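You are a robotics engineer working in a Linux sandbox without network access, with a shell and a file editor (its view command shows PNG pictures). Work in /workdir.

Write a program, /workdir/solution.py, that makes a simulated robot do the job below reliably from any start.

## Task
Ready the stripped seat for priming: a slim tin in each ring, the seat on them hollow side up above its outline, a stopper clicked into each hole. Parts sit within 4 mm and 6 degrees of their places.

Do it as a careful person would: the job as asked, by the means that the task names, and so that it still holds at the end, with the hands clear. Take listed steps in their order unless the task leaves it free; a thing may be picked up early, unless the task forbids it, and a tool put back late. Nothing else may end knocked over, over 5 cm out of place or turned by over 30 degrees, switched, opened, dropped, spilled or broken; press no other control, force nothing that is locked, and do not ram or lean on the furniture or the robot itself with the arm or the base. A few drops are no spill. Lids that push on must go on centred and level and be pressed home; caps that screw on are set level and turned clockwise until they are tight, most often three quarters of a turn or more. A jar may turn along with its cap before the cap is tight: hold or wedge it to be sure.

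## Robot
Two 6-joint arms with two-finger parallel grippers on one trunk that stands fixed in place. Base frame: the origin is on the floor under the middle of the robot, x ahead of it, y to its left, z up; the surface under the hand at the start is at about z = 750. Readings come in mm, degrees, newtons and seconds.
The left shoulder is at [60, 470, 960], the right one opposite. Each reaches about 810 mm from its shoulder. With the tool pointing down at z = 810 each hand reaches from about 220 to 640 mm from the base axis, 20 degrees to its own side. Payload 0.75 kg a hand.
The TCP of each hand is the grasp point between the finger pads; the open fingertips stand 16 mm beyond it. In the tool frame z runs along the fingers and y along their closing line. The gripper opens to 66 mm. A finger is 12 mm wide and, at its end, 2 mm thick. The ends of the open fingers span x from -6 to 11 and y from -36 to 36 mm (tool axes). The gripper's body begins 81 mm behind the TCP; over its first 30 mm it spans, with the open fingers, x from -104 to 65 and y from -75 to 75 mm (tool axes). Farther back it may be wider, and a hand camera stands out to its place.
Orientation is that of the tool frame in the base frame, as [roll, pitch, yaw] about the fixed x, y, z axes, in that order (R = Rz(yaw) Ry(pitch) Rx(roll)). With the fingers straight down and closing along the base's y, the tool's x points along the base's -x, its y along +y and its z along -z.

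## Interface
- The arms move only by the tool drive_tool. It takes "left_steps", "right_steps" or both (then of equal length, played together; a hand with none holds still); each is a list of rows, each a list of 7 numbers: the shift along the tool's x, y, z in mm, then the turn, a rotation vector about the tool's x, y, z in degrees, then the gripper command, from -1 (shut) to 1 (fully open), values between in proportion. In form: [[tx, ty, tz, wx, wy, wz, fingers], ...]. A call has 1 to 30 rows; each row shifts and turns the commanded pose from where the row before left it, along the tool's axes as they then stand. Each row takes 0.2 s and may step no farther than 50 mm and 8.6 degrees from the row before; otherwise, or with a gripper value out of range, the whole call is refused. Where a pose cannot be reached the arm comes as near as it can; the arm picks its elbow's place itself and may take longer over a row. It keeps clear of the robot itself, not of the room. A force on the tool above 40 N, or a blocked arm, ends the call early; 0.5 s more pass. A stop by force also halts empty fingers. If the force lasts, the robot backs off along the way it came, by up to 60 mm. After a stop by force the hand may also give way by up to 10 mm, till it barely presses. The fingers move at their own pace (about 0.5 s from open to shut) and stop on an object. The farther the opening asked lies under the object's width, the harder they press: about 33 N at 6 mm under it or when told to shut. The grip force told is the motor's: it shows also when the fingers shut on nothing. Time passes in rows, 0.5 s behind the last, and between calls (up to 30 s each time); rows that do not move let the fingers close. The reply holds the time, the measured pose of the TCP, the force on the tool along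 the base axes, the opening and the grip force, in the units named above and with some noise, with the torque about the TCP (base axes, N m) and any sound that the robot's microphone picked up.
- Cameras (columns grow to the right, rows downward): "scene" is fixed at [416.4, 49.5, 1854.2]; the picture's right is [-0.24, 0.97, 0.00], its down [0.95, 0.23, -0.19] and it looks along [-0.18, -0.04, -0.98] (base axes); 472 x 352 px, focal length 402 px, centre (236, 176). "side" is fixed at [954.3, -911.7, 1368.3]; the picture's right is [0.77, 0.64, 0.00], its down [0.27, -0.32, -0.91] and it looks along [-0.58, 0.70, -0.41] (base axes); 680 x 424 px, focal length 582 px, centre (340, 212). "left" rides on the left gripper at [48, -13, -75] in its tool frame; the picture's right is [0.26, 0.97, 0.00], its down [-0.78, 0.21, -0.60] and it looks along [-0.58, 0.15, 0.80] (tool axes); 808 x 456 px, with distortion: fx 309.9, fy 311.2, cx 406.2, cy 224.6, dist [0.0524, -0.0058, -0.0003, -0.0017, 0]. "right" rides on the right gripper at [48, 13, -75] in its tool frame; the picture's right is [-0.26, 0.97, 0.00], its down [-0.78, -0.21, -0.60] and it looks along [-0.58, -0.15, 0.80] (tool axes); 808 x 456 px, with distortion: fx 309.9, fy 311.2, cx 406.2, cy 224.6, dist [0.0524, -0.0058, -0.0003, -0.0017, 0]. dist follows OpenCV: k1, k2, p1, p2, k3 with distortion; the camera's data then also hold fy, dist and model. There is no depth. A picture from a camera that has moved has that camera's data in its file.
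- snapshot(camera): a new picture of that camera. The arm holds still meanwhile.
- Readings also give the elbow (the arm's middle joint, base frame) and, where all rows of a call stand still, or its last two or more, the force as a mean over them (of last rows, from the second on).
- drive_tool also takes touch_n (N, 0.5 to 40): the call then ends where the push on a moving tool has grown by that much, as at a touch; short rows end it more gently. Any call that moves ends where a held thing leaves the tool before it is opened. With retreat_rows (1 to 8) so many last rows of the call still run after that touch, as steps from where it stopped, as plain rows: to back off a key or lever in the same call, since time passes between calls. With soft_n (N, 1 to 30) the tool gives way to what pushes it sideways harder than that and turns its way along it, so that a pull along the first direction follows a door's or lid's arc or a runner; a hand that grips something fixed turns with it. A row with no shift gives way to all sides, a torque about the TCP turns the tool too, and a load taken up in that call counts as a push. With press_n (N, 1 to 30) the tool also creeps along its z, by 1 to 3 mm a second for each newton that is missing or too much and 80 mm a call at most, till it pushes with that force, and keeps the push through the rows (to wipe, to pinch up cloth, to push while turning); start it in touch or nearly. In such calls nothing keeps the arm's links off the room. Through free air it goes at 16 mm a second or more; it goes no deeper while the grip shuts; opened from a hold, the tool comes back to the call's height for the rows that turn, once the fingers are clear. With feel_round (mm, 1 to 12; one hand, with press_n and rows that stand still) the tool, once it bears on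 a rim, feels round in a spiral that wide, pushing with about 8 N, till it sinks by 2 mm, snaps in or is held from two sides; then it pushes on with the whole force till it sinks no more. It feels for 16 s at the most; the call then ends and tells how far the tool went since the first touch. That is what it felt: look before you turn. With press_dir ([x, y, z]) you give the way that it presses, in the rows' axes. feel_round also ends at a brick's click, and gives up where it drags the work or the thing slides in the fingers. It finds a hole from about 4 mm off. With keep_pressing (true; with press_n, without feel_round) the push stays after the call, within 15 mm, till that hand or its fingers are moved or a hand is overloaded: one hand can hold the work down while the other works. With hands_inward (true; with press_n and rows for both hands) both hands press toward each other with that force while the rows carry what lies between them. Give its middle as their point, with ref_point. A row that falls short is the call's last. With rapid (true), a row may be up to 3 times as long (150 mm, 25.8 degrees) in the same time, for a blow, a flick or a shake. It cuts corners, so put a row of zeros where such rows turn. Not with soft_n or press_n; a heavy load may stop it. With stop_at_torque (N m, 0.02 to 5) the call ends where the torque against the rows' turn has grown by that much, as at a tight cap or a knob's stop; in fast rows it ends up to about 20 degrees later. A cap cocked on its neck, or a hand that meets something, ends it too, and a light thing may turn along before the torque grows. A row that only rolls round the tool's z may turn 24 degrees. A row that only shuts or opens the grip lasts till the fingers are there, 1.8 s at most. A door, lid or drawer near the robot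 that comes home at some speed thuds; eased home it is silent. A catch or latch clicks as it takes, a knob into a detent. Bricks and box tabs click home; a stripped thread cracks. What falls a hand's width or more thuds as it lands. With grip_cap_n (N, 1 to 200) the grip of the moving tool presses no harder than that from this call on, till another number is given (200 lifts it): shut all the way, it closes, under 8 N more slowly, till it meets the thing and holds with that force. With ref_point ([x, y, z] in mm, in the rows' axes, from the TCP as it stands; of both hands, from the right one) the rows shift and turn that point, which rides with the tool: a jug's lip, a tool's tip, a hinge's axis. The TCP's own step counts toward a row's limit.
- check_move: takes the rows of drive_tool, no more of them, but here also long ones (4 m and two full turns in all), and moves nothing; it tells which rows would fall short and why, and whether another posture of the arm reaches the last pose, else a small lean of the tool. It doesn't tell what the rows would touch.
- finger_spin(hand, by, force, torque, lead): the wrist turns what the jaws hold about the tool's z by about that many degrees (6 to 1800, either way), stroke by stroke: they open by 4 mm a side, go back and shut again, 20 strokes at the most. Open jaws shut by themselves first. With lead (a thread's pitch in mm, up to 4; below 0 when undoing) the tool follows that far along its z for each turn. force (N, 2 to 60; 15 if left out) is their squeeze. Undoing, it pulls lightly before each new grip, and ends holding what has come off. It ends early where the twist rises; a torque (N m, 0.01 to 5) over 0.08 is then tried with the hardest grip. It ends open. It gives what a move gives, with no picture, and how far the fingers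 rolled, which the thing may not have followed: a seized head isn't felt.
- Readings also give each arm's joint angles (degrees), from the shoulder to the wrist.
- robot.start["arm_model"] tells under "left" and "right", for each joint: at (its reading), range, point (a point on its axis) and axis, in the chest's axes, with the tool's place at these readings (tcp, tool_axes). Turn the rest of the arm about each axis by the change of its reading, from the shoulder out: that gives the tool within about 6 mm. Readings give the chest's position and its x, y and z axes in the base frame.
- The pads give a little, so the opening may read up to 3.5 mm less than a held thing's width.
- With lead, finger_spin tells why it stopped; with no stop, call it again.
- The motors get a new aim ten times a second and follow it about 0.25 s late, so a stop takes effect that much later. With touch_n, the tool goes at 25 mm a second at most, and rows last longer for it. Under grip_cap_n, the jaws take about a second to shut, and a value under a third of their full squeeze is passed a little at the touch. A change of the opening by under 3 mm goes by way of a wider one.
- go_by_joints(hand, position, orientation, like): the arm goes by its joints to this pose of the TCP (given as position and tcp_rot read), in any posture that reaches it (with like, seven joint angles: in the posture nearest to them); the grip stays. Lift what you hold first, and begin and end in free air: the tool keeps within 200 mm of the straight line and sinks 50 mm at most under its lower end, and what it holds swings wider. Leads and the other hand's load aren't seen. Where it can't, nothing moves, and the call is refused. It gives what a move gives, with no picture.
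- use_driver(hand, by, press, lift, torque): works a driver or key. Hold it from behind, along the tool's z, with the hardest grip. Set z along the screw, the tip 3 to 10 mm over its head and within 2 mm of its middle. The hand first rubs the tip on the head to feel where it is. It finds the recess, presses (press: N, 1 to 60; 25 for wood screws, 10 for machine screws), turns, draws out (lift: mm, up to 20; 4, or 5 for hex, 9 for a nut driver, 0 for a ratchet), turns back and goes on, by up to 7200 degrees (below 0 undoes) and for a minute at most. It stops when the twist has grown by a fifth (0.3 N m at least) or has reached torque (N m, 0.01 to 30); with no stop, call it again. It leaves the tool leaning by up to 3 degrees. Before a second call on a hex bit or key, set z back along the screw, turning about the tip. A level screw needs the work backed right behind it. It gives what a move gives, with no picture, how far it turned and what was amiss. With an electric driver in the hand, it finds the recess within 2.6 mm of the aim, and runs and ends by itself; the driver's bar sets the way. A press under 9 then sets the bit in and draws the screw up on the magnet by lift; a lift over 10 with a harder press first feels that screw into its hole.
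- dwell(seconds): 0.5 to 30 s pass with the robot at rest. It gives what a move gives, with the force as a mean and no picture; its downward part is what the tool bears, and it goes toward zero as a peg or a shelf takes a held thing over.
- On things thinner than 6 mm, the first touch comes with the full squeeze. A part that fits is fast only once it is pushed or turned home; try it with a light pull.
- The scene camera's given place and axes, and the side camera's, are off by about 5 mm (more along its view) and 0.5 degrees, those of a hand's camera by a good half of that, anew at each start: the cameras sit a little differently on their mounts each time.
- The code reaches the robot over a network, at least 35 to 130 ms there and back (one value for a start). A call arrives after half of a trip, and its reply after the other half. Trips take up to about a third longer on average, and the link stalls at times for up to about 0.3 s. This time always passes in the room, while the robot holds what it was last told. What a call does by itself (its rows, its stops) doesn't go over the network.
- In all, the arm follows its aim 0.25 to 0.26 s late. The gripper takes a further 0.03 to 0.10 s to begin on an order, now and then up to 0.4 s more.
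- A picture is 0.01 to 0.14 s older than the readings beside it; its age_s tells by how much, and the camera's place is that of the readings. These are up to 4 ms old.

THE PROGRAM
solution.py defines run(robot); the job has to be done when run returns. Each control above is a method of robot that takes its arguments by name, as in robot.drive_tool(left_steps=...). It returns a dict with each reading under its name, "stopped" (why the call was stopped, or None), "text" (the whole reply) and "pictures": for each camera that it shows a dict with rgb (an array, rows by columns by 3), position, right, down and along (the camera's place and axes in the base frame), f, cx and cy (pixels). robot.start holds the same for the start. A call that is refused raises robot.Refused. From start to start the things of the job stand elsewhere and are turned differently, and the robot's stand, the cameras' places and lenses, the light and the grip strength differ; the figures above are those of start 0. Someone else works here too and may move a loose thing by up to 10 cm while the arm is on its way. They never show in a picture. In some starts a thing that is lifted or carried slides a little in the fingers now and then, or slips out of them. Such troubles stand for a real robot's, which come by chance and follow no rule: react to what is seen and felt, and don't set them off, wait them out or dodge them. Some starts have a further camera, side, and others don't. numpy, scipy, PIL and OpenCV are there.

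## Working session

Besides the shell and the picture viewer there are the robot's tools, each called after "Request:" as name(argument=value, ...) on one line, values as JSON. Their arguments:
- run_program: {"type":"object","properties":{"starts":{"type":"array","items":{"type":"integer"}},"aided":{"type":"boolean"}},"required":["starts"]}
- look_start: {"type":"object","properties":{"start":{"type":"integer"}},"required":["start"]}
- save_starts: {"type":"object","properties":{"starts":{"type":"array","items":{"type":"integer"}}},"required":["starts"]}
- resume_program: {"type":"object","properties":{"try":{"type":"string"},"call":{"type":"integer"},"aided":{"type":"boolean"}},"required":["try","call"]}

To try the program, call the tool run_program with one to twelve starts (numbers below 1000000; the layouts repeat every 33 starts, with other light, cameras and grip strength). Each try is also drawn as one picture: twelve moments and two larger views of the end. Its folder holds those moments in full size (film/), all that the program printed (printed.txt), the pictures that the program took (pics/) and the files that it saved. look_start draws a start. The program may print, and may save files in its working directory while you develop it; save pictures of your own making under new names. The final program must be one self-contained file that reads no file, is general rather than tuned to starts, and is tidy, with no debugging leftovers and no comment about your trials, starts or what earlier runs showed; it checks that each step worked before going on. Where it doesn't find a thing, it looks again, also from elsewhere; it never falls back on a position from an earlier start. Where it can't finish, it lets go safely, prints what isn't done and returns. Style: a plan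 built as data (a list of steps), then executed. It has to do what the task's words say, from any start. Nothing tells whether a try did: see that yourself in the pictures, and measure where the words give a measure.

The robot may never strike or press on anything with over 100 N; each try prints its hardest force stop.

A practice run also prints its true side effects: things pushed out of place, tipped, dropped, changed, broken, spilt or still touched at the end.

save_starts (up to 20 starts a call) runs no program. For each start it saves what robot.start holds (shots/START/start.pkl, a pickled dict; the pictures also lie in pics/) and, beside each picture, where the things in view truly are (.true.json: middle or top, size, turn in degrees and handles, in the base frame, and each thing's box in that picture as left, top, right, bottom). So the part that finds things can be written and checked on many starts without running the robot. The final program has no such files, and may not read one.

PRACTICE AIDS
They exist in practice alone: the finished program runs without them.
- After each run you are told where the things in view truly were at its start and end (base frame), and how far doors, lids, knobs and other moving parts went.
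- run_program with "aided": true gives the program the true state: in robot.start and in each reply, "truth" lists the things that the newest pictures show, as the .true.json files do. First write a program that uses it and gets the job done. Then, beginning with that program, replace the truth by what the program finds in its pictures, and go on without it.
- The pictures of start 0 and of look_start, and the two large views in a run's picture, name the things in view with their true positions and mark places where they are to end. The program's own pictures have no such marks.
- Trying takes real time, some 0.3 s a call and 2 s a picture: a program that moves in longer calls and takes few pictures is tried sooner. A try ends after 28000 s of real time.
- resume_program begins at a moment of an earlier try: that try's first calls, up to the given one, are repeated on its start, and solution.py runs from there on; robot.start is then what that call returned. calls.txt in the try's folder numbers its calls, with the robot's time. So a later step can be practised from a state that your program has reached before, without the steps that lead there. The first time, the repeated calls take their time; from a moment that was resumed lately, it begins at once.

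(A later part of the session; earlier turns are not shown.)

```bash
cd /workdir && cat src/f_sight.py
```

```text
# ---------------------------------------------------------------- finding things in pictures

EDGES = {"tin": tin_edges, "stopper": stopper_edges, "seat": seat_edges}
WORK_AREA = np.array([[-160.0, -700.0], [190.0, 560.0]])


def flat_matches(picture, edges, z, low, high, yaws, count=4, cell=3.0):
    """The poses, between the corners low and high at the height z, where a flat model best meets edges."""
    pad = int(np.linalg.norm(edges.points[:, :2], axis=1).max() / cell) + 2
    grid, uv, shown = picture.level_grid(np.subtract(low, pad * cell), np.add(high, pad * cell), z, cell)
    slopes = np.array([np.gradient(gain * cv2.GaussianBlur(picture.channel(name, uv), (0, 0), 0.7))
                       for name, gain in GAINS])
    merits = []
    for a in np.arange(12) * np.pi / 12:
        merit = np.minimum(np.linalg.norm(slopes[:, 0] * np.cos(a) + slopes[:, 1] * np.sin(a), axis=0) / 0.05, 1)
        merits.append((cv2.GaussianBlur(merit, (0, 0), 1) - cv2.GaussianBlur(merit, (0, 0), 6)) * shown)
    rows, columns = np.array(shown.shape) - 2 * pad
    found = []
    for R in (about(Z, yaw) for yaw in yaws):
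        across, cells = edges.across @ R.T, np.rint(edges.points @ R.T / cell).astype(int) + pad
        ways = np.rint(np.arctan2(across[:, 1], across[:, 0]) * 12 / np.pi).astype(int) % 12
        score = sum(merits[way][i:i + rows, j:j + columns] for way, (i, j, _) in zip(ways, cells))
        for _ in range(2):
            i, j = np.unravel_index(score.argmax(), score.shape)
            found.append((score[i, j], pose(grid[i + pad, j + pad], R)))
            score[max(i - 15, 0):i + 15, max(j - 15, 0):j + 15] = -np.inf
    return [T for _, T in sorted(found, key=lambda match: -match[0])[:count]]


def find_board(picture):
    """The board's pose in the base frame, from a fixed camera; None if it doesn't show."""
    best = 0, None
    for T in flat_matches(picture, BOARD, BENCH_IN_BASE - BENCH, (250, -250), (750, 400), range(-15, 16, 3), 6):
        fit = Fit([(picture, lambda eye: BOARD, lambda x: inv(picture.T) @ nudged(T, x), None)], spread([4, 4, 6], [0.4, 0.4, 1.5]))
        if fit.found[0] > max(best[0], 100) and fit.share[0] > 0.35:
            best = fit.found[0], nudged(T, fit.x)
    return best[1]


def fit_thing(picture, thing, prior):
    """The thing moved to where the picture shows it; its share tells how many of its edges were met."""
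    centre = thing.height / 2 * Z
    start = thing.T @ pose(centre)
    fit = Fit([(picture, EDGES[thing.kind], lambda x: inv(picture.T) @ nudged(start, x) @ pose(-centre), None)], prior)
    return thing.at(nudged(start, fit.x) @ pose(-centre), fit.found[0] / (fit.found[0] / max(fit.share[0], 1e-6) + 6))


def fit_held(picture, mount, held, opening, down):
    """The held tin or stopper, in the tool's frame, moved to where the hand's camera shows it.

    It may have slid the way down or turned between the pads, but is taken to have stayed unless the picture says otherwise.
    """
    centre, doubt, best = pose(held.height / 2 * Z), 1.6 + held.height / 30, (-1, held)
    for slide, tilt in itertools.product((0, 0.13, 0.26, 0.39), (0, -14, 14, -28, 28)):
        start = nudged(held.T @ centre, np.r_[slide * held.height * down * [1, 0, 1], np.radians(tilt) * Y])

        def model(eye):
            edges = EDGES[held.kind](eye)
            return edges[~behind_a_finger(apply(start @ inv(centre), edges.points), mount[:3, 3], opening)]

        fit = Fit([(picture, model, lambda x: inv(mount) @ nudged(start, x) @ inv(centre), 0 * picture.hidden)],
                  spread([doubt, 0.4, doubt], [1, 5, 1]))
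        thing = held.at(nudged(start, fit.x) @ inv(centre))
        thing.share = fit.share[0] * (fit.found[0] > 20)
        change = norm(thing.middle - held.middle) / held.height + angle(thing.T[:3, 2], held.T[:3, 2]) / 100
        best = max(best, (fit.found[0] * fit.share[0] * np.exp(-0.7 * change), thing), key=lambda option: option[0])
        if best[1].share > 0.68:
            break
    return best[1]


def find_seat(picture, z, low, high):
    """The seat, hollow side up with its underside at the height z; None if it doesn't show."""
    rim = Edges(*saddle(-2, 0, 120), "any")
    seats = [fit_thing(picture, Thing("seat", shifted(T, -12 * Z)), spread([4, 4, 2], [1, 1, 3]))
             for T in flat_matches(picture, rim, z + 12, low, high, range(0, 360, 4))]
    seat = max(seats, key=lambda seat: seat.share)
    return seat if seat.share > 0.4 else None


def colour_spots(picture, kind, z, low, high):
    """Places at the height z where the colour of a tin's label or of a stopper stands out."""
    channel, cell, width, least = {"tin": ("green", 4.0, 130, 0.035), "stopper": ("orange", 1.5, 26, 0.12)}[kind]
    grid, uv, shown = picture.level_grid(low, high, z, cell)
    if not shown.any():
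        return []
    colour = picture.channel(channel, uv)
    colour[~shown] = np.median(colour[shown])
    colour = cv2.GaussianBlur(colour, (0, 0), 2.0)
    disc = cv2.getStructuringElement(cv2.MORPH_ELLIPSE, (int(width / cell) | 1,) * 2)
    excess = colour - np.maximum(cv2.morphologyEx(colour, cv2.MORPH_OPEN, disc), np.median(colour[shown]))
    spots = []
    while excess.max() > least and len(spots) < 8:
        peak = np.unravel_index(excess.argmax(), excess.shape)
        near = np.linalg.norm(grid - grid[peak], axis=2) < 0.45 * width + 8
        spots.append(np.average(grid[near], axis=0, weights=np.maximum(excess[near] - excess[peak] / 2, 0)))
        excess[near] = 0
    return spots


def identify(picture, kind, spot, room):
    """The tin or stopper that shows in the direction of spot, standing or lying, as it fits best."""
    radius, height = Thing.SIZES[kind]
    sight = unit(spot - picture.T[:3, 3])
    depth = 1.0 + norm(spot - picture.T[:3, 3]) / 150

    def resting(rise):
        """The thing's middle if that is so high above the ground."""
        for level in room.levels():
            middle = spot + sight * (level + rise - spot[2]) / sight[2] + (kind == "tin") * 12 * unit(sight * [1, 1, 0])
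            if room.ground(middle) >= level - 1:
                break
        return middle

    wide = radius / 3 + 1
    standing = Thing(kind, pose(resting(height / 2) - height / 2 * Z))
    tilt = 5.0 if kind == "tin" else 1.5
    best = fit_thing(picture, standing, spread([wide, wide, depth], [tilt, tilt, 0.1]))
    best.share += 0.05
    for heading in range(0, 360, 45) if best.share < 0.85 else ():
        lying = Thing(kind, along(resting(radius), about(Z, heading) @ X) @ pose(-height / 2 * Z))
        best = max(best, fit_thing(picture, lying, spread([wide, wide, depth], [3, 3, 14])), key=lambda t: t.share)
    return best


def find_things(picture, kind, room, low=WORK_AREA[0], high=WORK_AREA[1], level=0.0):
    """The tins or stoppers that a picture shows between the corners low and high, the clearest first."""
    found = [identify(picture, kind, spot, room) for spot in colour_spots(picture, kind, level + Thing.SIZES[kind][1] / 2.5, low, high)]
    kept = []
    for thing in sorted(found, key=lambda thing: -thing.share):
        if thing.share > 0.4 and thing.apart_from(kept):
            kept.append(thing)
    return kept


def agreed(seen):
    """One thing for each place where the pictures show one, the best supported first; its share is that support."""
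    groups = []
    for thing in sorted(seen, key=lambda thing: -thing.share):
        group = next((g for g in groups if norm(thing.middle - g[0].middle) < 12 + 1.2 * thing.radius), None)
        if group:
            group.append(thing)
        else:
            groups.append([thing])
    for group in groups:
        group[0].share = sum(thing.share ** 2 for thing in group)
    return sorted((group[0] for group in groups), key=lambda thing: -thing.share)
```

```bash
cd /workdir && cat src/b_pictures.py src/c_models.py
```

```text
# ---------------------------------------------------------------- pictures and edge fitting

# Channels that depend little on the light, from the logarithms or the relative changes of red, green and blue.
CHANNELS = {"light": lambda c: c.mean(-1), "warm": lambda c: c[..., 0] - c[..., 2], "red": lambda c: c[..., 0] - c[..., 1],
            "green": lambda c: c @ np.float32([-0.7, 1, -0.3]),
            "orange": lambda c: np.minimum(c[..., 0] - c[..., 1], 0.42 * (c[..., 0] - c[..., 2]))}


class Picture:
    """One picture with its lens, its place (T) and a mask of what is hidden."""

    def __init__(self, data):
        self.f = np.array([data["f"], data.get("fy", data["f"])], float)
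        self.centre = np.array([data["cx"], data["cy"]], float) - 0.5
        self.dist = np.array(data.get("dist", np.zeros(5)), float)
        u, _, vt = np.linalg.svd(np.array([data["right"], data["down"], data["along"]], float).T)
        self.T = pose(data["position"], u @ vt)
        self.rgb = np.asarray(data["rgb"])[..., :3]
        self.height, self.width = self.rgb.shape[:2]
        self.soft = cv2.GaussianBlur(self.rgb.astype(np.float32), (0, 0), 0.7) + 8
        self.around = cv2.GaussianBlur(self.soft, (0, 0), 4)
        self.hidden = np.zeros((self.height, self.width), np.uint8)

    def pixels(self, q):
        """Pixels of points given in the camera's own axes."""
        z = np.maximum(q[..., 2], 1e-3)
        x, y = q[..., 0] / z, q[..., 1] / z
        k1, k2, p1, p2, _ = self.dist
        r = np.minimum(x * x + y * y, 4.0)
        x, y = np.clip(x, -20, 20), np.clip(y, -20, 20)
        grow = 1 + k1 * r + k2 * r * r
        return np.stack([x * grow + 2 * p1 * x * y + p2 * (r + 2 * x * x),
                         y * grow + p1 * (r + 2 * y * y) + 2 * p2 * x * y], -1) * self.f + self.centre

    def project(self, points):
        return self.pixels(apply(inv(self.T), points))

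    def sample(self, image, uv):
        flat, shape = np.asarray(uv, np.float32).reshape(-1, 2), np.shape(uv)[:-1] + image.shape[2:]
        if len(flat) == 0:
            return np.zeros(shape, image.dtype)
        grid = np.resize(flat, (-(-len(flat) // 1024), 1024, 2))
        got = cv2.remap(image, grid, None, cv2.INTER_LINEAR, borderMode=cv2.BORDER_REPLICATE)
        return got.ravel()[:np.prod(shape, dtype=int)].reshape(shape)

    def channel(self, name, uv):
        return CHANNELS[name](np.log(self.sample(self.soft, uv)))

    def shows(self, q, hidden=None):
        """Which points, in the camera's axes, are in the picture and not hidden."""
        uv = self.pixels(q)
        inside = (q[..., 2] > 10) & (uv > 3).all(-1) & (uv < [self.width - 4, self.height - 4]).all(-1)
        return inside & (self.sample(self.hidden if hidden is None else hidden, uv) == 0)

    def level_grid(self, low, high, z, cell):
        """A grid of points at the height z, their pixels, and which of them show."""
        xs, ys = np.meshgrid(*(np.arange(a, b, cell) for a, b in zip(low, high)), indexing="ij")
        grid = np.dstack([xs, ys, z + 0 * xs])
        return grid, self.project(grid), self.shows(apply(inv(self.T), grid))

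    def silhouette(self, bodies, margin=0, T=None):
        """Mask of the convex hulls of point sets, whose frame is T as seen from the camera."""
        T = inv(self.T) if T is None else T
        mask = np.zeros_like(self.hidden)
        for points in bodies:
            q = apply(T, points)
            if (q[:, 2] > 5).sum() < 3:
                continue
            q[:, 2] = np.maximum(q[:, 2], 5)
            hull = cv2.convexHull(np.clip(self.pixels(q), -4000, 4000).astype(np.float32))
            hull = np.rint(hull).astype(np.int32)
            cv2.fillConvexPoly(mask, hull, 255)
            if margin:
                cv2.polylines(mask, [hull], True, 255, 2 * margin)
        return mask


# How each kind of edge shows: its channel, its form, and the contrast that counts as seen.
# A step rises toward the sample's "across" direction; a band is lower than both its sides.
KINDS = {"line": ("light", "band", 0.06), "steel": ("warm", "band", 0.15), "brighter": ("light", "step", 0.15),
         "warmer": ("warm", "step", 0.08), "orange": ("orange", "step", 0.06), "greener": ("green", "step", 0.03),
         "any": (None, "change", 0.07)}
GAINS = (("light", 0.4), ("warm", 0.7), ("red", 1.3))


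class Edges:
    """Samples on a thing's edges: place, direction along and across, kind and width."""

    def __init__(self, points, tangents, across, kind, width=0.0):
        self.points = np.asarray(points, float)
        count = len(self.points)
        self.tangents = unit(np.broadcast_to(tangents, (count, 3)))
        self.across = unit(np.broadcast_to(across, (count, 3)))
        self.kind = np.broadcast_to(kind, count)
        self.width = np.broadcast_to(width, count)

    def __getitem__(self, keep):
        return Edges(self.points[keep], self.tangents[keep], self.across[keep], self.kind[keep], self.width[keep])

    def __add__(self, other):
        return Edges(*(np.concatenate([getattr(self, name), getattr(other, name)])
                       for name in ("points", "tangents", "across", "kind", "width")))


def circle(centre, radius, count, kind, width=0.0, outward=1):
    a = np.linspace(0, 2 * np.pi, count, endpoint=False)
    out = np.column_stack([np.cos(a), np.sin(a), 0 * a])
    return Edges(np.asarray(centre) + radius * out, np.cross(Z, out), outward * out, kind, width)


def segment(a, b, count, across, kind):
    return Edges(np.linspace(a, b, count), np.subtract(b, a), across, kind)


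class Scan:
    """The contrast of a model's edges, scanned across each of them in one picture."""

    def __init__(self, picture, edges, seen_as, hidden, reach, step):
        q = apply(seen_as, edges.points)
        keep = picture.shows(q, hidden)
        edges, q, R = edges[keep], q[keep], seen_as[:3, :3]
        self.picture, self.points, self.kind = picture, edges.points, edges.kind
        self.uv = picture.pixels(q)
        tangent = unit(picture.pixels(q + 0.1 * edges.tangents @ R.T) - self.uv)
        normal = tangent[:, ::-1] * [-1, 1]
        scale = 10 * ((picture.pixels(q + 0.1 * edges.across @ R.T) - self.uv) * normal).sum(1)
        self.normal = normal * np.where(scale < 0, -1, 1)[:, None]
        self.offsets = np.arange(-reach, reach + 1e-6, step)
        self.contrast = np.zeros((len(q), len(self.offsets)), np.float32)
        for kind in set(edges.kind):
            some = edges.kind == kind
            self.contrast[some] = self.profile(some, np.maximum(edges.width * abs(scale) / 2, 1.0)[some], *KINDS[kind])
        path = self.uv[:, None] + self.normal[:, None] * self.offsets[:, None]
        self.contrast[picture.sample(picture.hidden if hidden is None else hidden, path) > 0] = 0

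    def profile(self, some, half, channel, form, least):
        def rise(at):
            path = uv + normal * (self.offsets + at[:, None])[..., None]
            return (picture.sample(picture.soft, path + normal) - picture.sample(picture.soft, path - normal)) / level

        # The light's level is held fixed over stretches of the scan, or edges would shift toward their dark side.
        picture, uv, normal = self.picture, self.uv[some][:, None], self.normal[some][:, None]
        level = picture.sample(picture.around, uv + normal * 12 * np.rint(self.offsets / 12)[:, None])
        if form == "band":
            into, out = -CHANNELS[channel](rise(-half)), CHANNELS[channel](rise(half))
            return np.minimum(into + out, 6 * np.minimum(into, out)) / least
        change = rise(0 * half)
        if form == "step":
            return CHANNELS[channel](change) / least
        return np.sqrt(sum((gain * CHANNELS[name](change)) ** 2 for name, gain in GAINS)) / least

    def moves(self, seen_as):
        """How far each sample lies along its scan line when the thing is seen so."""
        return ((self.picture.pixels(apply(seen_as, self.points)) - self.uv) * self.normal).sum(1)

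    def tops(self):
        """The contrast where it peaks, and nought elsewhere."""
        c = np.pad(self.contrast, ((0, 0), (1, 1)), constant_values=np.inf)
        return self.contrast * ((self.contrast >= c[:, :-2]) & (self.contrast > c[:, 2:]))

    def peaks(self):
        """For each sample the offset of its best edge, nearer ones preferred, and whether there is one."""
        c, t, tops = self.contrast, self.offsets, self.tops()[:, 1:-1]
        i = np.argmax((tops > 1) * np.clip(tops, 0, 9) ** 0.5 / (1 + (1.5 * t[1:-1] / t[-1]) ** 2), 1) + 1
        rows = np.arange(len(c))
        before, at, after = c[rows, i - 1], c[rows, i], c[rows, i + 1]
        fine = np.clip(0.5 * (before - after) / np.minimum(before - 2 * at + after, -1e-6), -1, 1)
        return t[i] + fine * (t[1] - t[0]), (tops > 1).any(1)


class Fit:
    """Fits unknowns x, with mean 0 and covariance prior, so that models lie on their edges.

    Each term is (picture, model, seen_as, hidden): seen_as(x) is the model's pose in the camera's
    axes, model(eye) gives the edges that show from a point in the model's frame, and hidden is
    a mask of what is covered, or None for the picture's own.
    """

    def __init__(self, terms, prior, noise=0.7):
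        self.terms, self.prior, self.noise = terms, prior, noise
        self.x, self.cov = np.zeros(len(prior)), prior
        self.found, self.share = np.zeros(len(terms), int), np.zeros(len(terms))
        scans = self.scan(1, 1)
        if sum(len(s.points) for s in scans) < 6:
            return
        slope = self.slopes(scans)
        reach = min(3 * np.percentile(np.sqrt(((slope @ prior) * slope).sum(1)), 80), 70)
        scale = 1.0
        while reach > 7:
            self.search(np.ceil(reach), 1.0, scale)
            reach, scale = reach / 3, scale / 2.5
        self.search(7, 0.25, max(scale, 0.3))
        for reach in (2.5, 2, 2):
            self.refine(reach)

    def scan(self, reach, step):
        views = [seen_as(self.x) for _, _, seen_as, _ in self.terms]
        return [Scan(picture, model(inv(view)[:3, 3]), view, hidden, reach, step)
                for (picture, model, _, hidden), view in zip(self.terms, views)]

    def moves(self, scans, x):
        return np.concatenate([s.moves(term[2](x)) for s, term in zip(scans, self.terms)])

    def slopes(self, scans):
        steps = 0.01 * np.sqrt(np.diag(self.prior))
        return np.column_stack([self.moves(scans, self.x + d) / h for d, h in zip(np.diag(steps), steps)])

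    def search(self, reach, step, scale):
        """Random search, narrowing down, for the unknowns that put most samples on edges."""
        scans = self.scan(reach, step)
        tops = np.clip(np.vstack([s.tops() for s in scans]) / 2.5, 0, 1)
        if len(tops) < 6:
            return
        root = np.linalg.cholesky(self.prior)
        slope, here = self.slopes(scans) @ root, np.linalg.solve(root, self.x)
        shape = np.linalg.cholesky(np.linalg.inv(np.eye(len(here)) + slope.T @ slope / len(slope) * (10 * scale / reach) ** 2))
        rng, size = np.random.default_rng(0), tops.shape[1]
        tries = np.vstack([0 * here, scale * rng.normal(size=(3000, len(here)))])
        for round_ in range(8):
            width = max(reach / 4 * 0.7 ** round_, 0.5 + step / 2) / step
            merit = np.minimum(tops @ np.exp(-(np.subtract.outer(range(size), range(size)) / width) ** 2 / 2), 1.2)
            merit = np.pad(merit - merit.mean(1, keepdims=True), ((0, 0), (1, 1)))
            at = np.clip(np.rint((tries @ slope.T + reach) / step + 1).astype(int), 0, size + 1)
            score = merit[np.arange(len(merit)), at].sum(1) - 0.4 * ((tries + here) ** 2).sum(1)
            best = tries[np.argsort(-score)[:40]]
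            jitter = rng.normal(size=(1000, len(here))) @ shape.T * scale * 0.8 ** round_
            tries = np.vstack([best, np.repeat(best, 25, 0) + jitter])
        self.x = self.x + root @ best[0]

    def refine(self, reach):
        scans = self.scan(reach, 0.5)
        if sum(len(s.points) for s in scans) < 6:
            return
        wanted, seen = (np.concatenate(part) for part in zip(*(s.peaks() for s in scans)))
        slope, stiff, d = self.slopes(scans), np.linalg.inv(self.prior), 0 * self.x
        for _ in range(5):
            weight = seen / (1 + ((wanted - slope @ d) / (reach / 4)) ** 2) / self.noise ** 2
            self.cov = np.linalg.inv(slope.T @ (slope * weight[:, None]) + stiff)
            d = self.cov @ (slope.T @ (weight * wanted) - stiff @ self.x)
        self.x = self.x + d
        good = np.split(seen & (abs(wanted - slope @ d) < 1.0), np.cumsum([len(s.points) for s in scans])[:-1])
        self.found = np.array([g.sum() for g in good])
        self.share = np.array([g.sum() / max(len(g), 1) for g in good])


# ---------------------------------------------------------------- the things' shapes

def saddle(grow, z, count):
    """Points, tangents and outward normals of the seat's contour, grown by so many millimetres."""
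    (rear_y, rear_r), (nose_y, nose_r) = SADDLE
    rear_r, nose_r = rear_r + grow, nose_r + grow
    slant = np.arcsin((rear_r - nose_r) / (rear_y - nose_y))
    ends = np.cumsum([rear_r * (np.pi / 2 + slant), (rear_y - nose_y) * np.cos(slant), nose_r * (np.pi / 2 - slant)])
    s = (np.arange(count) + 0.5) / count * 2 * ends[2] - ends[2]
    a = np.interp(abs(s), [0, *ends], [0, np.pi / 2 + slant, np.pi / 2 + slant, np.pi]) * np.sign(s)
    out = np.column_stack([np.sin(a), np.cos(a), 0 * a])
    radius = np.interp(abs(s), ends[:2], [rear_r, nose_r])
    points = out * radius[:, None] + np.outer(np.interp(abs(s), ends[:2], [rear_y, nose_y]), Y) + z * Z
    return points, np.cross(Z, out), out


def saddle_distance(points):
    """Distance beyond the seat's contour, seen from above."""
    (rear_y, rear_r), (nose_y, nose_r) = SADDLE
    sin = (rear_r - nose_r) / (rear_y - nose_y)
    x, y = abs(points[:, 0]), points[:, 1]
    at = np.clip(y + x * sin / np.sqrt(1 - sin ** 2), nose_y, rear_y)
    return np.hypot(x, y - at) - nose_r - sin * (at - nose_y)


def drum(radius, z0, z1, count=16):
    return np.vstack([circle([0, 0, z], radius, count, "any").points for z in (z0, z1)])


def box(low, high):
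    return np.array([[x, y, z] for x in (low[0], high[0]) for y in (low[1], high[1]) for z in (low[2], high[2])], float)


SADDLE = ((59.8, 94.2), (-113.6, 40.4))     # the two circles that the seat's contour wraps: y, radius
OUTLINE = np.array([0.0, -85.0, 0.0])
RINGS = np.array([[0.0, -163.0, 0.0], [0.0, -27.0, 0.0]])
RING_RADIUS, RING_HEIGHT = 31.5, 8.0
RACK = np.array([[-58.3, y, 10.0] for y in (-391.3, -343.3, -295.3)])
BOARD_HALF, BENCH = np.array([109.0, 418.0]), -9.0
BENCH_IN_BASE = 750.0
RACK_HALF = np.array([13.0, 72.0])
TIN_RADIUS, TIN_HEIGHT = 27.3, 92.0
TIN_BANDS = (10.0, 24.5, 31.3, 84.4)     # heights of the label's lower edge, its pale stripe, and its upper edge
STOPPER_RADIUS, STOPPER_HEIGHT, STEM = 7.0, 26.0, 4.5
STOPPER_PROFILE = [(2.2, 0), (3.4, 1.5), (3.4, 4.2), (7.4, 4.25), (7.4, 6.15), (5.8, 7.0), (5.8, 21.0), (6.72, 23.5),
                   (6.72, 24.8), (5.9, 26.0)]
SEAT_HEIGHT, SEAT_WALL, SEAT_FLOOR = 16.0, 4.0, 3.9
SEAT_WEIGHT_AT = np.array([0.0, 12.0, 0.0])
HOLES = np.array([[0.0, -121.6, 7.55], [-57.7, 61.6, 7.55], [57.7, 61.6, 7.55]])


def board_edges():
    points, tangents, out = saddle(0.0, 0.0, 200)
    edges = Edges(points + OUTLINE, tangents, out, "line", 2.0)
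    for ring in RINGS:
        edges += circle(ring + RING_HEIGHT * Z, RING_RADIUS, 48, "steel", 4.0)
    for hole in RACK:
        edges += circle(hole, 4.2, 8, "brighter")
    for side in (-1, 1):
        edges += segment([side * BOARD_HALF[0], -240, 0], [side * BOARD_HALF[0], 40, 0], 30, side * X, "warmer")
    return edges


BOARD = board_edges()


def seat_edges(eye):
    """The edges of the seat, hollow side up, that show from the point eye."""
    def over_rim(points):
        sight = eye - points
        return saddle_distance(points + sight * ((SEAT_HEIGHT - points[:, 2]) / sight[:, 2])[:, None]) < -2.5

    def contour(grow, z, way, kind):
        points, tangents, out = saddle(grow, z, 120)
        return Edges(points, tangents, way * out, kind)

    edges, floor = contour(0, SEAT_HEIGHT, 1, "any"), contour(-4.3, SEAT_FLOOR, -1, "brighter")
    slope = ((eye - edges.points) * edges.across).sum(1) / (eye[2] - SEAT_HEIGHT)
    near = np.linalg.norm(eye - edges.points, axis=1) < 210
    edges += floor[over_rim(floor.points)] + contour(-0.2, 6.5, 1, "any")[slope > 0.3]
    edges += contour(-1.6, SEAT_HEIGHT, 1, "brighter")[near] + contour(-1.6, 5.8, -1, "brighter")[near & (slope < -0.35)]
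    for hole in HOLES:
        base = circle([*hole[:2], SEAT_FLOOR], 8.85, 20, "brighter")
        sight = unit(eye - base.points)
        boss = base[(sight * base.across).sum(1) * 3.9 + sight[:, 2] * 3.1 > 0.5]
        boss += circle(hole, 5.7, 16, "brighter", outward=-1) + circle(hole, 3.8, 12, "brighter")
        edges += boss[over_rim(boss.points)]
    return edges


def turned_edges(profile, creases, eye, count, kind):
    """The silhouette and the creases of a turned shape, whose profile lists radii and heights from its foot up."""
    r, z = np.array(profile, float).T
    normals = unit(np.vstack([[0, -1], np.column_stack([np.diff(z), -np.diff(r)]), [0, 1]]))
    far, bearing, parts = np.hypot(*eye[:2]), np.arctan2(eye[1], eye[0]), []
    for k in range(len(r)):
        rim, (out, up) = circle(z[k] * Z, r[k], max(int(count * r[k] / r.max()), 8), kind), normals[k] + normals[k + 1]
        parts.append(Edges(rim.points, rim.tangents, -out * rim.across - up * Z, kind))
        out, up = normals[k + 1]
        cos = (out * r[k] - up * (eye[2] - z[k])) / max(out * far, 1e-6)
        for a in (bearing + np.array([1, -1]) * np.arccos(cos)) if abs(cos) < 1 and k + 1 < len(r) else ():
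            way = np.array([np.cos(a), np.sin(a), 0])
            ends = [r[j] * way + z[j] * Z for j in (k, k + 1)]
            parts.append(segment(*ends, 2 + int(norm(ends[1] - ends[0]) * count / (6 * r.max())), -way, kind)[1:-1])
    edges = sum(parts[1:], parts[0])
    p, sight = edges.points[:, None], unit(eye - edges.points)[:, None]
    nearest = -(p * sight)[..., :2].sum(2) / np.maximum((sight[..., :2] ** 2).sum(2), 1e-9)
    steps = np.hstack([nearest, (z - p[..., 2]) / np.where(abs(sight[..., 2]) < 1e-6, 1e-6, sight[..., 2])])
    q = p + sight * steps[..., None]
    inside = np.interp(q[..., 2], np.r_[z[0] - 0.01, z, z[-1] + 0.01], np.r_[0, r, 0]) - np.hypot(q[..., 0], q[..., 1])
    depth, before = inside.max(1) / r.max(), (inside * (steps > 0)).max(1) / r.max()
    crease = np.isin(edges.points[:, 2], z[creases]) & (before < 0.02) & (depth > 0.12)
    edges.kind = np.where(crease, "any", edges.kind)
    return edges[crease | (depth < 0.02)]


def stopper_edges(eye):
    return turned_edges(STOPPER_PROFILE, [3, 4, 5, 7, 9], eye, 32, "orange")


def tin_edges(eye):
    edges = turned_edges([(TIN_RADIUS, 0), (TIN_RADIUS, TIN_HEIGHT)], [0, 1], eye, 48, "any")
    on_label = (edges.points[:, 2] > TIN_BANDS[0]) & (edges.points[:, 2] < TIN_BANDS[-1])
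    edges.kind = np.where(on_label, "greener", "any")
    for z, way in zip(TIN_BANDS, (1, -1, 1, -1)):
        band = circle(z * Z, TIN_RADIUS, 40, "greener")
        facing = (unit(eye - band.points) * band.across).sum(1) > 0.2
        edges += Edges(band.points, band.tangents, way * Z, "greener")[facing]
    return edges


def finger_edges(opening):
    """The straight edges in the open fingers' silhouettes, in the tool's frame."""
    lines = [([9.15, 3.95, 11.55], [16.95, 19.65, -25.95], 14, [1, 1, 1]),
             ([6.0, -0.08, 15.22], [0.0, -0.08, 15.27], 6, [0, -1, 0.3]),
             ([-1.97, 0.05, 13.16], [-20.09, 5.05, -37.25], 20, [-0.3, -1, 0])]
    parts = [segment((a + opening / 2 * Y) * flip, (b + opening / 2 * Y) * flip, count, across * flip, "brighter")
             for flip in np.array([[1, 1, 1], [1, -1, 1]]) for a, b, count, across in lines]
    return sum(parts[1:], parts[0])


def finger_bodies(opening):
    """Convex pieces of the fingers, in the tool's frame."""
    blade = [[8.2, 0, 15.5], [8.2, 2, 15.5], [-1, 0, 15.5], [-1, 2, 15.5], [22, 30, -50], [22, 0, -50],
             [-29, 0, -62], [-29, 30, -62], [20, 0, -68], [20, 30, -68]]
    knuckle = [[17 + 11 * np.cos(a), y, -49 + 11 * np.sin(a)] for a in np.linspace(-1.5, 2, 8) for y in (0, 25)]
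    return [(np.array(part) + opening / 2 * Y) * [1, side, 1] for part in (blade, knuckle) for side in (1, -1)]



def behind_a_finger(points, eye, opening):
    """Which points between the fingers they hide from the eye; all in the tool's frame."""
    face = opening / 2 - 0.4
    part = np.clip((face - points[:, 1] * np.sign(eye[1])) / np.maximum((eye - points)[:, 1] * np.sign(eye[1]), 1e-6), 0, 1)
    x, y, z = (points + (eye - points) * part[:, None] * (abs(points[:, 1:2]) < face)).T
    return (abs(y) > face - 0.01) & (z < 16) & (x < 8.8 + 0.21 * (15.5 - z))
```

```bash
cd /workdir && cat src/h_job.py
```

```text
# ---------------------------------------------------------------- looking and handling

AT_REST = spread([3, 3, 0.2], [0.15, 0.15, 1.5])     # how unsure a known seat's pose is when it lies flat
ASIDE = np.array([15.0, -365.0, 0.0])       # where things that are in the way go
MIDWAY = np.array([-75.0, -110.0, 0.0])      # where both hands reach
RELAY = np.array([0.0, -70.0, TIN_HEIGHT + SEAT_FLOOR])     # in the seat, over the tins, where both hands reach
SEARCH = [(0, 0), (0, 0), (1.5, 0), (-1.5, 0), (0, 0), (0, 1.3), (0, -1.3), (2.7, 0), (-2.7, 0), (0, 0)]     # offsets tried at a hole
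ASKEW = spread([4, 4, 3], [2, 2, 2])


def in_ring(tin, ring):
    return norm((tin.foot - ring)[:2]) < 4.5 and tin.foot[2] < 3 and tin.tilt < 3.5


class Job:
    """The robot, what it knows of the room, and the moves that the steps are made of."""

    def __init__(self, robot):
        self.body = Body(robot)
        self.arms = self.body.arms
        self.room = self.seat = self.scene = None
        self.known = False      # the parts have been found since anything last went wrong
        self.surveys = self.misses = 0      # searches for the parts: all, and those since the last that found every one
        self.set_tins = {}      # number of the ring: its tin
        self.pushed = {}        # number of the hole: the stopper that snapped into it
        self.seat_ready = self.seat_measured = False
        self.barred = False     # the seat on the tins hides a stopper, or keeps the hands from it
        self.trims = 0
        self.holds = {}         # each arm's pose in the seat's frame, when it pinches the rim
        self.unbound = {}       # what each arm knew of its joints before that

    def other(self, arm):
        return self.arms[arm is self.arms[0]]

    def holds_fast(self, number):
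        """Whether the last sound from a hole was a snap, rather than the pop of a stopper that came loose."""
        holes = apply(SEAT_PLACE, HOLES)
        return [sound for sound, hands in self.body.sounds if cdist(holes, hands).min(1).argmin() == number][-1:] == ["snap"]

    @property
    def clicked(self):
        return {number: stopper for number, stopper in self.pushed.items() if self.holds_fast(number)}

    def loose(self, kind):
        placed = [*self.set_tins.values(), *self.clicked.values()]
        return [thing for thing in self.room.things if thing.kind == kind and thing not in placed]

    def seat_on_tins(self):
        return self.seat.foot[2] > TIN_HEIGHT - 10

    def seat_astray(self):
        """Whether the seat is propped up on something, or lies on the board over a ring."""
        over_ring = saddle_distance(apply(inv(self.seat.T), RINGS)).min() < RING_RADIUS + 2
        return self.seat.tilt > 5 or over_ring and not self.seat_on_tins()

    def in_seat(self, thing):
        return thing.foot[2] > self.seat.foot[2] + 1 and saddle_distance(apply(inv(self.seat.T), [thing.foot]))[0] < 0

    def seat_is(self, T):
        """Notes the seat's pose; stoppers that are in it go along."""
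        for stopper in (t for t in self.room.things if t.kind == "stopper" and self.in_seat(t)):
            stopper.T = T @ inv(self.seat.T) @ stopper.T
        self.seat.T = T

    # -- getting about

    def go(self, arm, q):
        path = route(arm, q, self.room, bulk(self.other(arm)))
        if path is None:
            raise Trouble(f"the {arm.name} arm has no clear way")
        expect(not self.body.follow({arm: path}), f"the {arm.name} arm was stopped on its way")

    def travel(self, arm, T):
        self.go(arm, arm.path([T])[0])

    def park(self, *arms):
        for arm in arms:
            if arm.adrift or abs(arm.q - arm.parked).max() > 0.1:
                self.go(arm, arm.parked)
                arm.rejoin()

    def slide(self, arm, *goals, **options):
        expect(not arm.line(*goals, **options), f"the {arm.name} hand was stopped")

    def near(self, arm, T, way, distances):
        """Nears the pose T from one side, in stages: joints that keep going one way come to rest most exactly."""
        for distance in distances:
            self.slide(arm, shifted(T, distance * way), stride=5)

    # -- looking

    def snap(self, arm):
        """A picture in which the other arm counts as hiding what is behind it."""
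        picture, other = arm.snap(), bulk(self.other(arm))
        picture.hidden |= picture.silhouette([box(b[:3] - b[3], b[:3] + b[3]) for b in other if b[3] > 5]
                                             + [apply(self.other(arm).tool, part) for part in finger_bodies(self.other(arm).opening)], 4)
        return picture

    def covers(self, arm, but=None):
        return [t.hull() for t in self.room.things if t is not but] + ([apply(arm.tool, arm.held.hull())] if arm.held else [])

    def look(self, arm):
        picture = self.snap(arm)
        picture.located = arm.locate(picture, self.covers(arm)) is not None
        return picture

    def look_at_seat(self, arm, unsure=AT_REST):
        """Takes a picture and, if the seat shows in it, notes where that is as this arm reckons places."""
        picture = self.snap(arm)
        start, unsure = (self.seat.T, ASKEW) if self.seat_astray() else (levelled(self.seat.T), unsure)
        covers = [t.hull() for t in self.room.things if t.kind == "stopper" or t.foot[2] > start[2, 3] - 50 and t.kind == "tin"]
        covers += [apply(arm.tool, arm.held.hull())] if arm.held else []
        picture.fit = (arm.locate(picture, covers, self.seat.at(start), unsure)
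                       or arm.locate(picture, covers, self.seat.at(start), 9 * unsure))
        if picture.fit:
            self.seat_is(nudged(start, picture.fit.x[6:]))
        return picture

    def view(self, arm, points, distance, **wishes):
        """Takes the hand's camera to where it sees the points."""
        self.park(self.other(arm), *[arm] * arm.adrift)
        _, T = plan_view(arm, np.array(points, float, ndmin=2), distance, self.room, **wishes)
        expect(T is not None, f"the {arm.name} hand gets no view of its work")
        self.travel(arm, T)
        if arm.grip < 1:
            arm.open_to(66)

    def overview(self):
        """A picture from the scene camera with the arms out of the way, placed by the board."""
        self.park(*self.arms)
        picture = self.body.snap("scene")
        picture.T = self.scene
        return picture

    def inspect(self, arm, thing):
        """Looks closely at a tin or stopper, and notes how it stands or lies."""
        self.view(arm, thing.middle, 150 + 2.5 * thing.radius, lean=12 * (thing.kind == "tin"))
        picture = self.look(arm)
        around = 35 + 2 * thing.radius
        found = find_things(picture, thing.kind, self.room, thing.middle[:2] - around, thing.middle[:2] + around,
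                            self.room.ground(thing.middle))
        found = [t for t in found if norm(t.middle - thing.middle) < 12 + thing.radius and t.share > 0.55]
        expect(found, f"a {thing.kind} is not where it was")
        thing.T = found[0].T

    def confirm(self, thing):
        """Whether a close look, with the nearer hand or else the other, shows that a tin or stopper is really there."""
        for arm in self.arms[::-1] if thing.middle[1] < 0 else self.arms:
            with contextlib.suppress(Trouble):
                self.inspect(arm, thing)
                return True
        return False

    def check_hold(self, arm, picture):
        """Checks that the tin or stopper is between the fingers, and measures how it sits there."""
        expect(abs(arm.opening + 1.3 - 2 * arm.held.radius) < 3.5, f"the {arm.held.kind} is not in the hand")
        seen = fit_held(picture, arm.mount, arm.held, arm.opening, -arm.tool[2, :3])
        if seen.share > 0.45:
            arm.held.T = seen.T
        arm.held.share = seen.share

    # -- tins and stoppers

    def take(self, arms, things, use):
        """Takes up one of the things, in the way that is best for its use. Returns the arm, or None if there is no way."""
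        for _ in range(3):
            _, way = plan_taking(arms, things, self.room, use)
            if way is None:
                return None
            arm, thing, _ = way
            self.inspect(arm, thing)
            _, way = plan_taking([arm], [thing], self.room, use)
            if way:
                break
        expect(way, f"the {thing.kind} cannot be taken as it lies")
        grasp, approach = inv(thing.T) @ way[2], APPROACH[thing.kind]
        arm.open_to(opening_for(thing))
        self.travel(arm, backed(way[2], approach))
        for part in (0.7, 0.55):
            seen = fit_thing(self.look(arm), thing, spread([2.5, 2.5, 1.2], [1.5, 1.5, 3 * (thing.tilt > 45) + 0.1]))
            expect(seen.share > 0.42, f"the {thing.kind} is not where it was")
            thing.T, G = seen.T, seen.T @ grasp
            self.slide(arm, backed(G, part * approach))
        arm.settle(backed(G, 0.53 * approach), 3.2)
        self.near(arm, G, -approach * G[:3, 2], (0.36, 0.17, 0))
        expect(arm.miss(G, PAD) < 9 and arm.settle(G, 2.5, PAD) < 5, f"the fingers do not get round the {thing.kind}")
        arm.open_to(0)
        self.room.things.remove(thing)
        thing.T = centred(thing, inv(arm.tool) @ thing.T)
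        arm.held = thing
        self.slide(arm, shifted(G, 40 * Z), stride=10)
        self.check_hold(arm, self.snap(arm))
        return arm

    def release(self, arm, wider=0.0):
        """Opens the hand before it eases off, so as not to pull, and draws it back. Returns the thing, as it is thought to rest."""
        thing, arm.held = arm.held, None
        thing.T = arm.tool @ thing.T
        self.room.things.append(thing)
        arm.open_to(opening_for(thing) + wider)
        self.body.relax([arm])
        arm.line(backed(arm.tool, APPROACH[thing.kind]), stride=10)
        return thing

    def put(self, arm, goals, rim=0.0):
        """Sets the held thing down in one of the goal poses, into a rim of the given height, and lets go."""
        _, T = plan_setting(arm, arm.held, goals, self.room)
        expect(T is not None, f"the {arm.held.kind} cannot be set down as it is held")
        goal = T @ arm.held.T
        self.travel(arm, shifted(T, 40 * Z))
        for tries_left in (3, 2, 1, 0):
            for heights in ((24, 16), (10, 4)):
                self.check_hold(arm, self.look_at_seat(arm) if goal[2, 3] > TIN_HEIGHT else self.look(arm))
                T = goal @ inv(arm.held.T)
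                self.near(arm, shifted(T, rim * Z), Z, heights)
            arm.settle(shifted(T, (rim + 4) * Z), 2.0, arm.held.foot)
            self.slide(arm, shifted(T, -2.5 * Z), stride=3, free=False)
            if apply(arm.tool, arm.held.foot)[2] < goal[2, 3] + max(rim / 2, 4) or not tries_left:
                break
            self.slide(arm, shifted(T, 40 * Z), stride=6, free=False)
        thing = self.release(arm)
        thing.T = goal
        return thing

    def put_away(self, arm):
        """Sets the held thing down on a free spot near by: upright if the hand can, else as it hangs."""
        thing = arm.held.at(arm.tool @ arm.held.T)
        spots = free_spots(self.room, thing, thing.middle, 60)
        if thing.kind == "stopper" and self.seat_on_tins():
            spots.append(RELAY)
        for goals in [upright_at(spot) for spot in spots] + [as_it_is_at(thing, spot) for spot in spots]:
            if plan_setting(arm, arm.held, goals, self.room)[1] is not None:
                self.put(arm, goals)
                return

    def move(self, arms, things, goals, rim=0.0):
        """Moves one of the things to one of the goal poses and looks at it there. Returns it, or None if there is no way."""
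        arm = self.take(arms, things, setting(goals))
        if arm is None:
            return None
        thing = self.put(arm, goals, rim)
        self.inspect(arm, thing)
        return thing

    def stand(self, things, spots):
        """Stands one of the things on the first of the spots that will do. Returns it, or None if there is no way."""
        for spot in spots:
            thing = self.move(self.arms, things, upright_at(spot))
            if thing:
                return thing
        return None

    def turn_round(self, things, spots):
        """Lays a lying thing down anew, so that a hand can then stand it on one of the spots. Returns whether it did."""
        use = setting([T for spot in spots for T in upright_at(spot)])
        for thing in (t for t in things if t.tilt > 45):
            rest = self.room.but([thing])
            for x in (0, 65, -65):
                levels = {y: rest.ground(np.array([x, y, 200 * (thing.kind == "stopper")])) for y in (-340, -260, -180, -95, -20, 60)}
                goals = [T for y, level in levels.items() for T in as_it_is_at(thing, np.array([x, y, level]))
                         if roomy(rest, thing.at(T), level) and plan_taking(self.arms, [thing.at(T)], rest, use)[0] < 5]
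                if goals and self.move(self.arms, [thing], goals):
                    return True
        return any(self.pick_out(t) for t in things if t.tilt > 45 and t.kind == "stopper")

    def pick_out(self, stopper):
        """Takes a stopper that lies hemmed in, and lays it in the clear. Returns whether there was a way."""
        way = plan_picking_out(self.arms, stopper, self.room)
        if way is None:
            return False
        arm, opening, start, end = way
        seen_at = stopper.middle
        self.inspect(arm, stopper)
        start = shifted(start, (stopper.middle - seen_at) * [1, 1, 0])
        arm.open_to(opening)
        self.travel(arm, hover(start))
        self.look(arm)
        self.near(arm, start, Z, (30, 22, 14, 7, 0))
        arm.settle(start, 2, PAD)
        self.known = False
        arm.open_to(0)
        if arm.opening > 6:
            arm.line(shifted(start, HOP * Z), shifted(end, HOP * Z), end, stride=8)
        arm.open_to(opening)
        self.slide(arm, shifted(arm.tool, 25 * Z), hover(arm.tool), stride=10)
        return True

    def make_room(self, things):
        """Moves away the nearest of what crowds the things. Returns whether anything was moved."""
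        fixed = [*things, *self.clicked.values()] + [self.seat, *self.set_tins.values()] * bool(self.seat_on_tins())
        fixed += [self.seat] * all(self.in_seat(thing) for thing in things)
        crowded = np.vstack([thing.hull() for thing in things])
        gaps = {other: other.distance(crowded).min() for other in self.room.things if other not in fixed}
        away = max((ASIDE - 110 * Y, ASIDE + 90 * Y), key=lambda spot: cdist([spot], crowded).min())
        for other in sorted(gaps, key=gaps.get):
            if other is self.seat and gaps[other] < 45:
                self.pull_seat_clear()
                return True
            if other is not self.seat and gaps[other] < 5 * other.radius and self.stand([other], free_spots(self.room, other, away, 100)):
                self.set_tins = {number: tin for number, tin in self.set_tins.items() if tin is not other}
                return True
        return False

    # -- the seat

    def pinch(self, arm, grip):
        """Brings the open fingers astride the seat's rim, and notes their pose in the seat's frame."""
        arm.open_to(PINCH_OPENING)
        self.travel(arm, lookout(arm, self.seat.T @ grip, self.seat, self.room, bulk(self.other(arm))))
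        expect(self.look_at_seat(arm).fit, "the seat is not where it was")
        T = self.seat.T @ grip
        self.travel(arm, hover(T))
        self.near(arm, T, Z, (30, 22, 14, 7, 0))
        arm.settle(T, 1.8, PAD)
        self.holds[arm], self.unbound[arm] = inv(self.seat.T) @ arm.tool, arm.middle

    def shut_on_rim(self, arms):
        self.seat_measured = False
        self.body.open_to(arms, 0)
        expect(all(1.5 < arm.opening < 7 for arm in arms), "the seat's rim is not between the fingers")

    def lower_seat(self, arms):
        """The hands that still pinch a lifted seat set it down: on the tins if its weight is over them, else where it came from."""
        carried = arms[0].tool @ inv(self.holds[arms[0]])
        over_tins = apply(carried, SEAT_WEIGHT_AT)[1] < RINGS[1, 1] + 5
        rest = levelled(carried) if over_tins else self.seat.T
        drop = carried[2, 3] - rest[2, 3]
        if drop > 5:
            with contextlib.suppress(Trouble):
                self.carry(arms, [carried, shifted(rest, drop * Z)], 12, free=False)
            with contextlib.suppress(Trouble):
                self.carry(arms, [arms[0].tool @ inv(self.holds[arms[0]]), rest], 5, free=False, touch_n=14)

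    def leave_seat(self, arms):
        for arm in arms:
            arm.middle = self.unbound[arm]
        self.body.relax(arms)
        self.body.open_to(arms, PINCH_OPENING)
        for arm in arms:
            arm.line(shifted(arm.tool, 25 * Z), hover(arm.tool), stride=12)

    def drag_seat(self, goal):
        """One hand slides and turns the seat on the board, as far toward the goal as one pinch allows."""
        arm, grip, way = plan_drag(self.arms, self.room, self.seat, goal)
        self.park(self.other(arm))
        self.pinch(arm, grip)
        self.shut_on_rim([arm])
        self.slide(arm, *[shifted(S @ grip, Z) for S in way], stride=15, twist=5, free=False)
        self.seat_is(arm.tool @ inv(grip))
        self.leave_seat([arm])

    def pull_seat_clear(self):
        """Draws the seat back along the board, off the rings and whatever else it lies on or against."""
        self.view(self.arms[0], self.seat.hull(), 340, lean=12)
        self.look_at_seat(self.arms[0], 4 * AT_REST)
        y = np.clip(apply(self.seat.T, SEAT_WEIGHT_AT)[1] + 80, 215, 300)
        self.known = False
        self.drag_seat(cleared(-20, y, yaw_of(self.seat.T), self.room, self.seat))

    def eased(self, arms):
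        """The holds on the seat, set as far apart as the hands are, so that these do not strain against each other."""
        one, two = arms[0], arms[-1]
        span = (self.holds[one] - self.holds[two])[:3, 3]
        slack = (norm((one.tool - two.tool)[:3, 3]) - norm(span)) / 2 * unit(span)
        return {one: shifted(self.holds[one], slack), two: shifted(self.holds[two], -slack)}

    def carry(self, arms, stops, stride, **options):
        """Leads the seat, held by these hands, through poses."""
        poses = [stops[0]]
        for S in stops[1:]:
            poses += between(poses[-1], S, stride, 4)
        paths = {arm: arm.path([S @ hold for S in poses[1:]]) for arm, hold in self.eased(arms).items()}
        expect(not self.body.follow(paths, **options), "the seat was stopped or lost on its way")

    def grip_seat(self, beside=None):
        """Both hands pinch the seat, so that they can hold it both over the tins and where it lies, or else at the pose beside."""
        self.measure_seat()
        _, grips = plan_carry(self.arms, self.room, self.seat, [self.seat.T if beside is None else beside])[0]
        self.seat_ready = grips is not None
        expect(grips, "the hands cannot both reach the seat")
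        for arm, grip in zip(self.arms, grips):
            self.pinch(arm, grip)
        self.shut_on_rim(self.arms)

    def centre_seat(self, height, **options):
        """Corrects both hands until the seat is over its place, so high above the tins."""
        goal = shifted(SEAT_PLACE, height * Z)
        for _ in range(6):
            misses = [(arm.tool - goal @ hold)[:2, 3] for arm, hold in self.eased(self.arms).items()]
            if norm(np.mean(misses, 0)) < 0.8 and max(map(norm, misses)) < 3:
                break
            self.carry(self.arms, [goal, goal], 5, **options)

    def set_seat_down(self):
        """Both hands ease the seat into its place on the tins and let go; then it is measured."""
        self.centre_seat(0, force=SEAT_SHARE / 2 * Z)
        self.seat_is(SEAT_PLACE)
        self.leave_seat(self.arms)
        self.measure_seat()

    def measure_seat(self):
        """Has each hand look at the seat and the board together, and notes the weighted mean."""
        start, seen = levelled(self.seat.T), []
        for arm in self.arms[::-1]:
            self.view(arm, np.vstack([self.seat.hull(), saddle(0, 0, 40)[0] + OUTLINE]), 400, lean=24)
            fit = self.look_at_seat(arm, 2 * AT_REST).fit
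            if fit:
                seen.append((np.linalg.inv(fit.cov[6:, 6:] + spread(0.3, 0.1)), gap(self.seat.T, start)))
        expect(seen, "the seat is not where it was")
        self.seat_is(nudged(start, np.linalg.solve(sum(weight for weight, _ in seen), sum(weight @ d for weight, d in seen))))
        self.seat_measured = True

    def seat_error(self):
        """How far the seat is from its place, in millimetres and degrees."""
        d = gap(self.seat.T, SEAT_PLACE)
        return norm(d[:3]), np.degrees(norm(d[3:]))

    def hold_seat_down(self, arm, T):
        arm.open_to(0)
        self.travel(arm, hover(T))
        self.look_at_seat(arm)
        self.near(arm, T, Z, (22, 13, 6))
        self.slide(arm, shifted(T, -1.5 * Z), stride=2, free=False, force=-HOLD_DOWN * Z)

    def stop_holding(self, arm):
        self.body.relax([arm])
        arm.line(shifted(arm.tool, 12 * Z), hover(arm.tool), stride=5, free=False)

    def push_in(self, arm, number, spin):
        """Guides the held stopper's stem from well above into its hole and pushes until it snaps. Returns whether it did."""
        for ahead, aside in SEARCH:
            self.check_hold(arm, self.look_at_seat(arm, AT_REST / 4))
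            home, foot = apply(self.seat.T, HOLES[number] - STEM * Z), arm.held.foot
            T = pose(home, spin) @ inv(arm.held.T)
            T = shifted(T, ahead * unit(cross(T[:3, 1], Z)) + aside * T[:3, 1])
            self.near(arm, shifted(T, STEM * Z), Z, (22, 15, 9, 3))
            arm.settle(shifted(T, (STEM + 3) * Z), 1.8, foot)
            before = apply(arm.tool, foot) - home
            self.slide(arm, shifted(T, -Z), stride=2, free=False)
            dev("push", ahead, aside, before, apply(arm.tool, foot) - home, self.holds_fast(number))
            for force in (5, 10, 16):
                if self.holds_fast(number) or force > 5 and apply(arm.tool, foot)[2] - home[2] > STEM - 1.7:
                    break
                self.body.follow({arm: arm.path([shifted(T, -Z)])}, -force * Z, free=False)
                dev("  force", force, apply(arm.tool, foot) - home, self.holds_fast(number))
            if self.holds_fast(number):
                return True
            self.body.relax([arm])
            self.slide(arm, shifted(arm.tool, 5 * Z), shifted(T, 40 * Z), stride=7, free=False)
        return False
```

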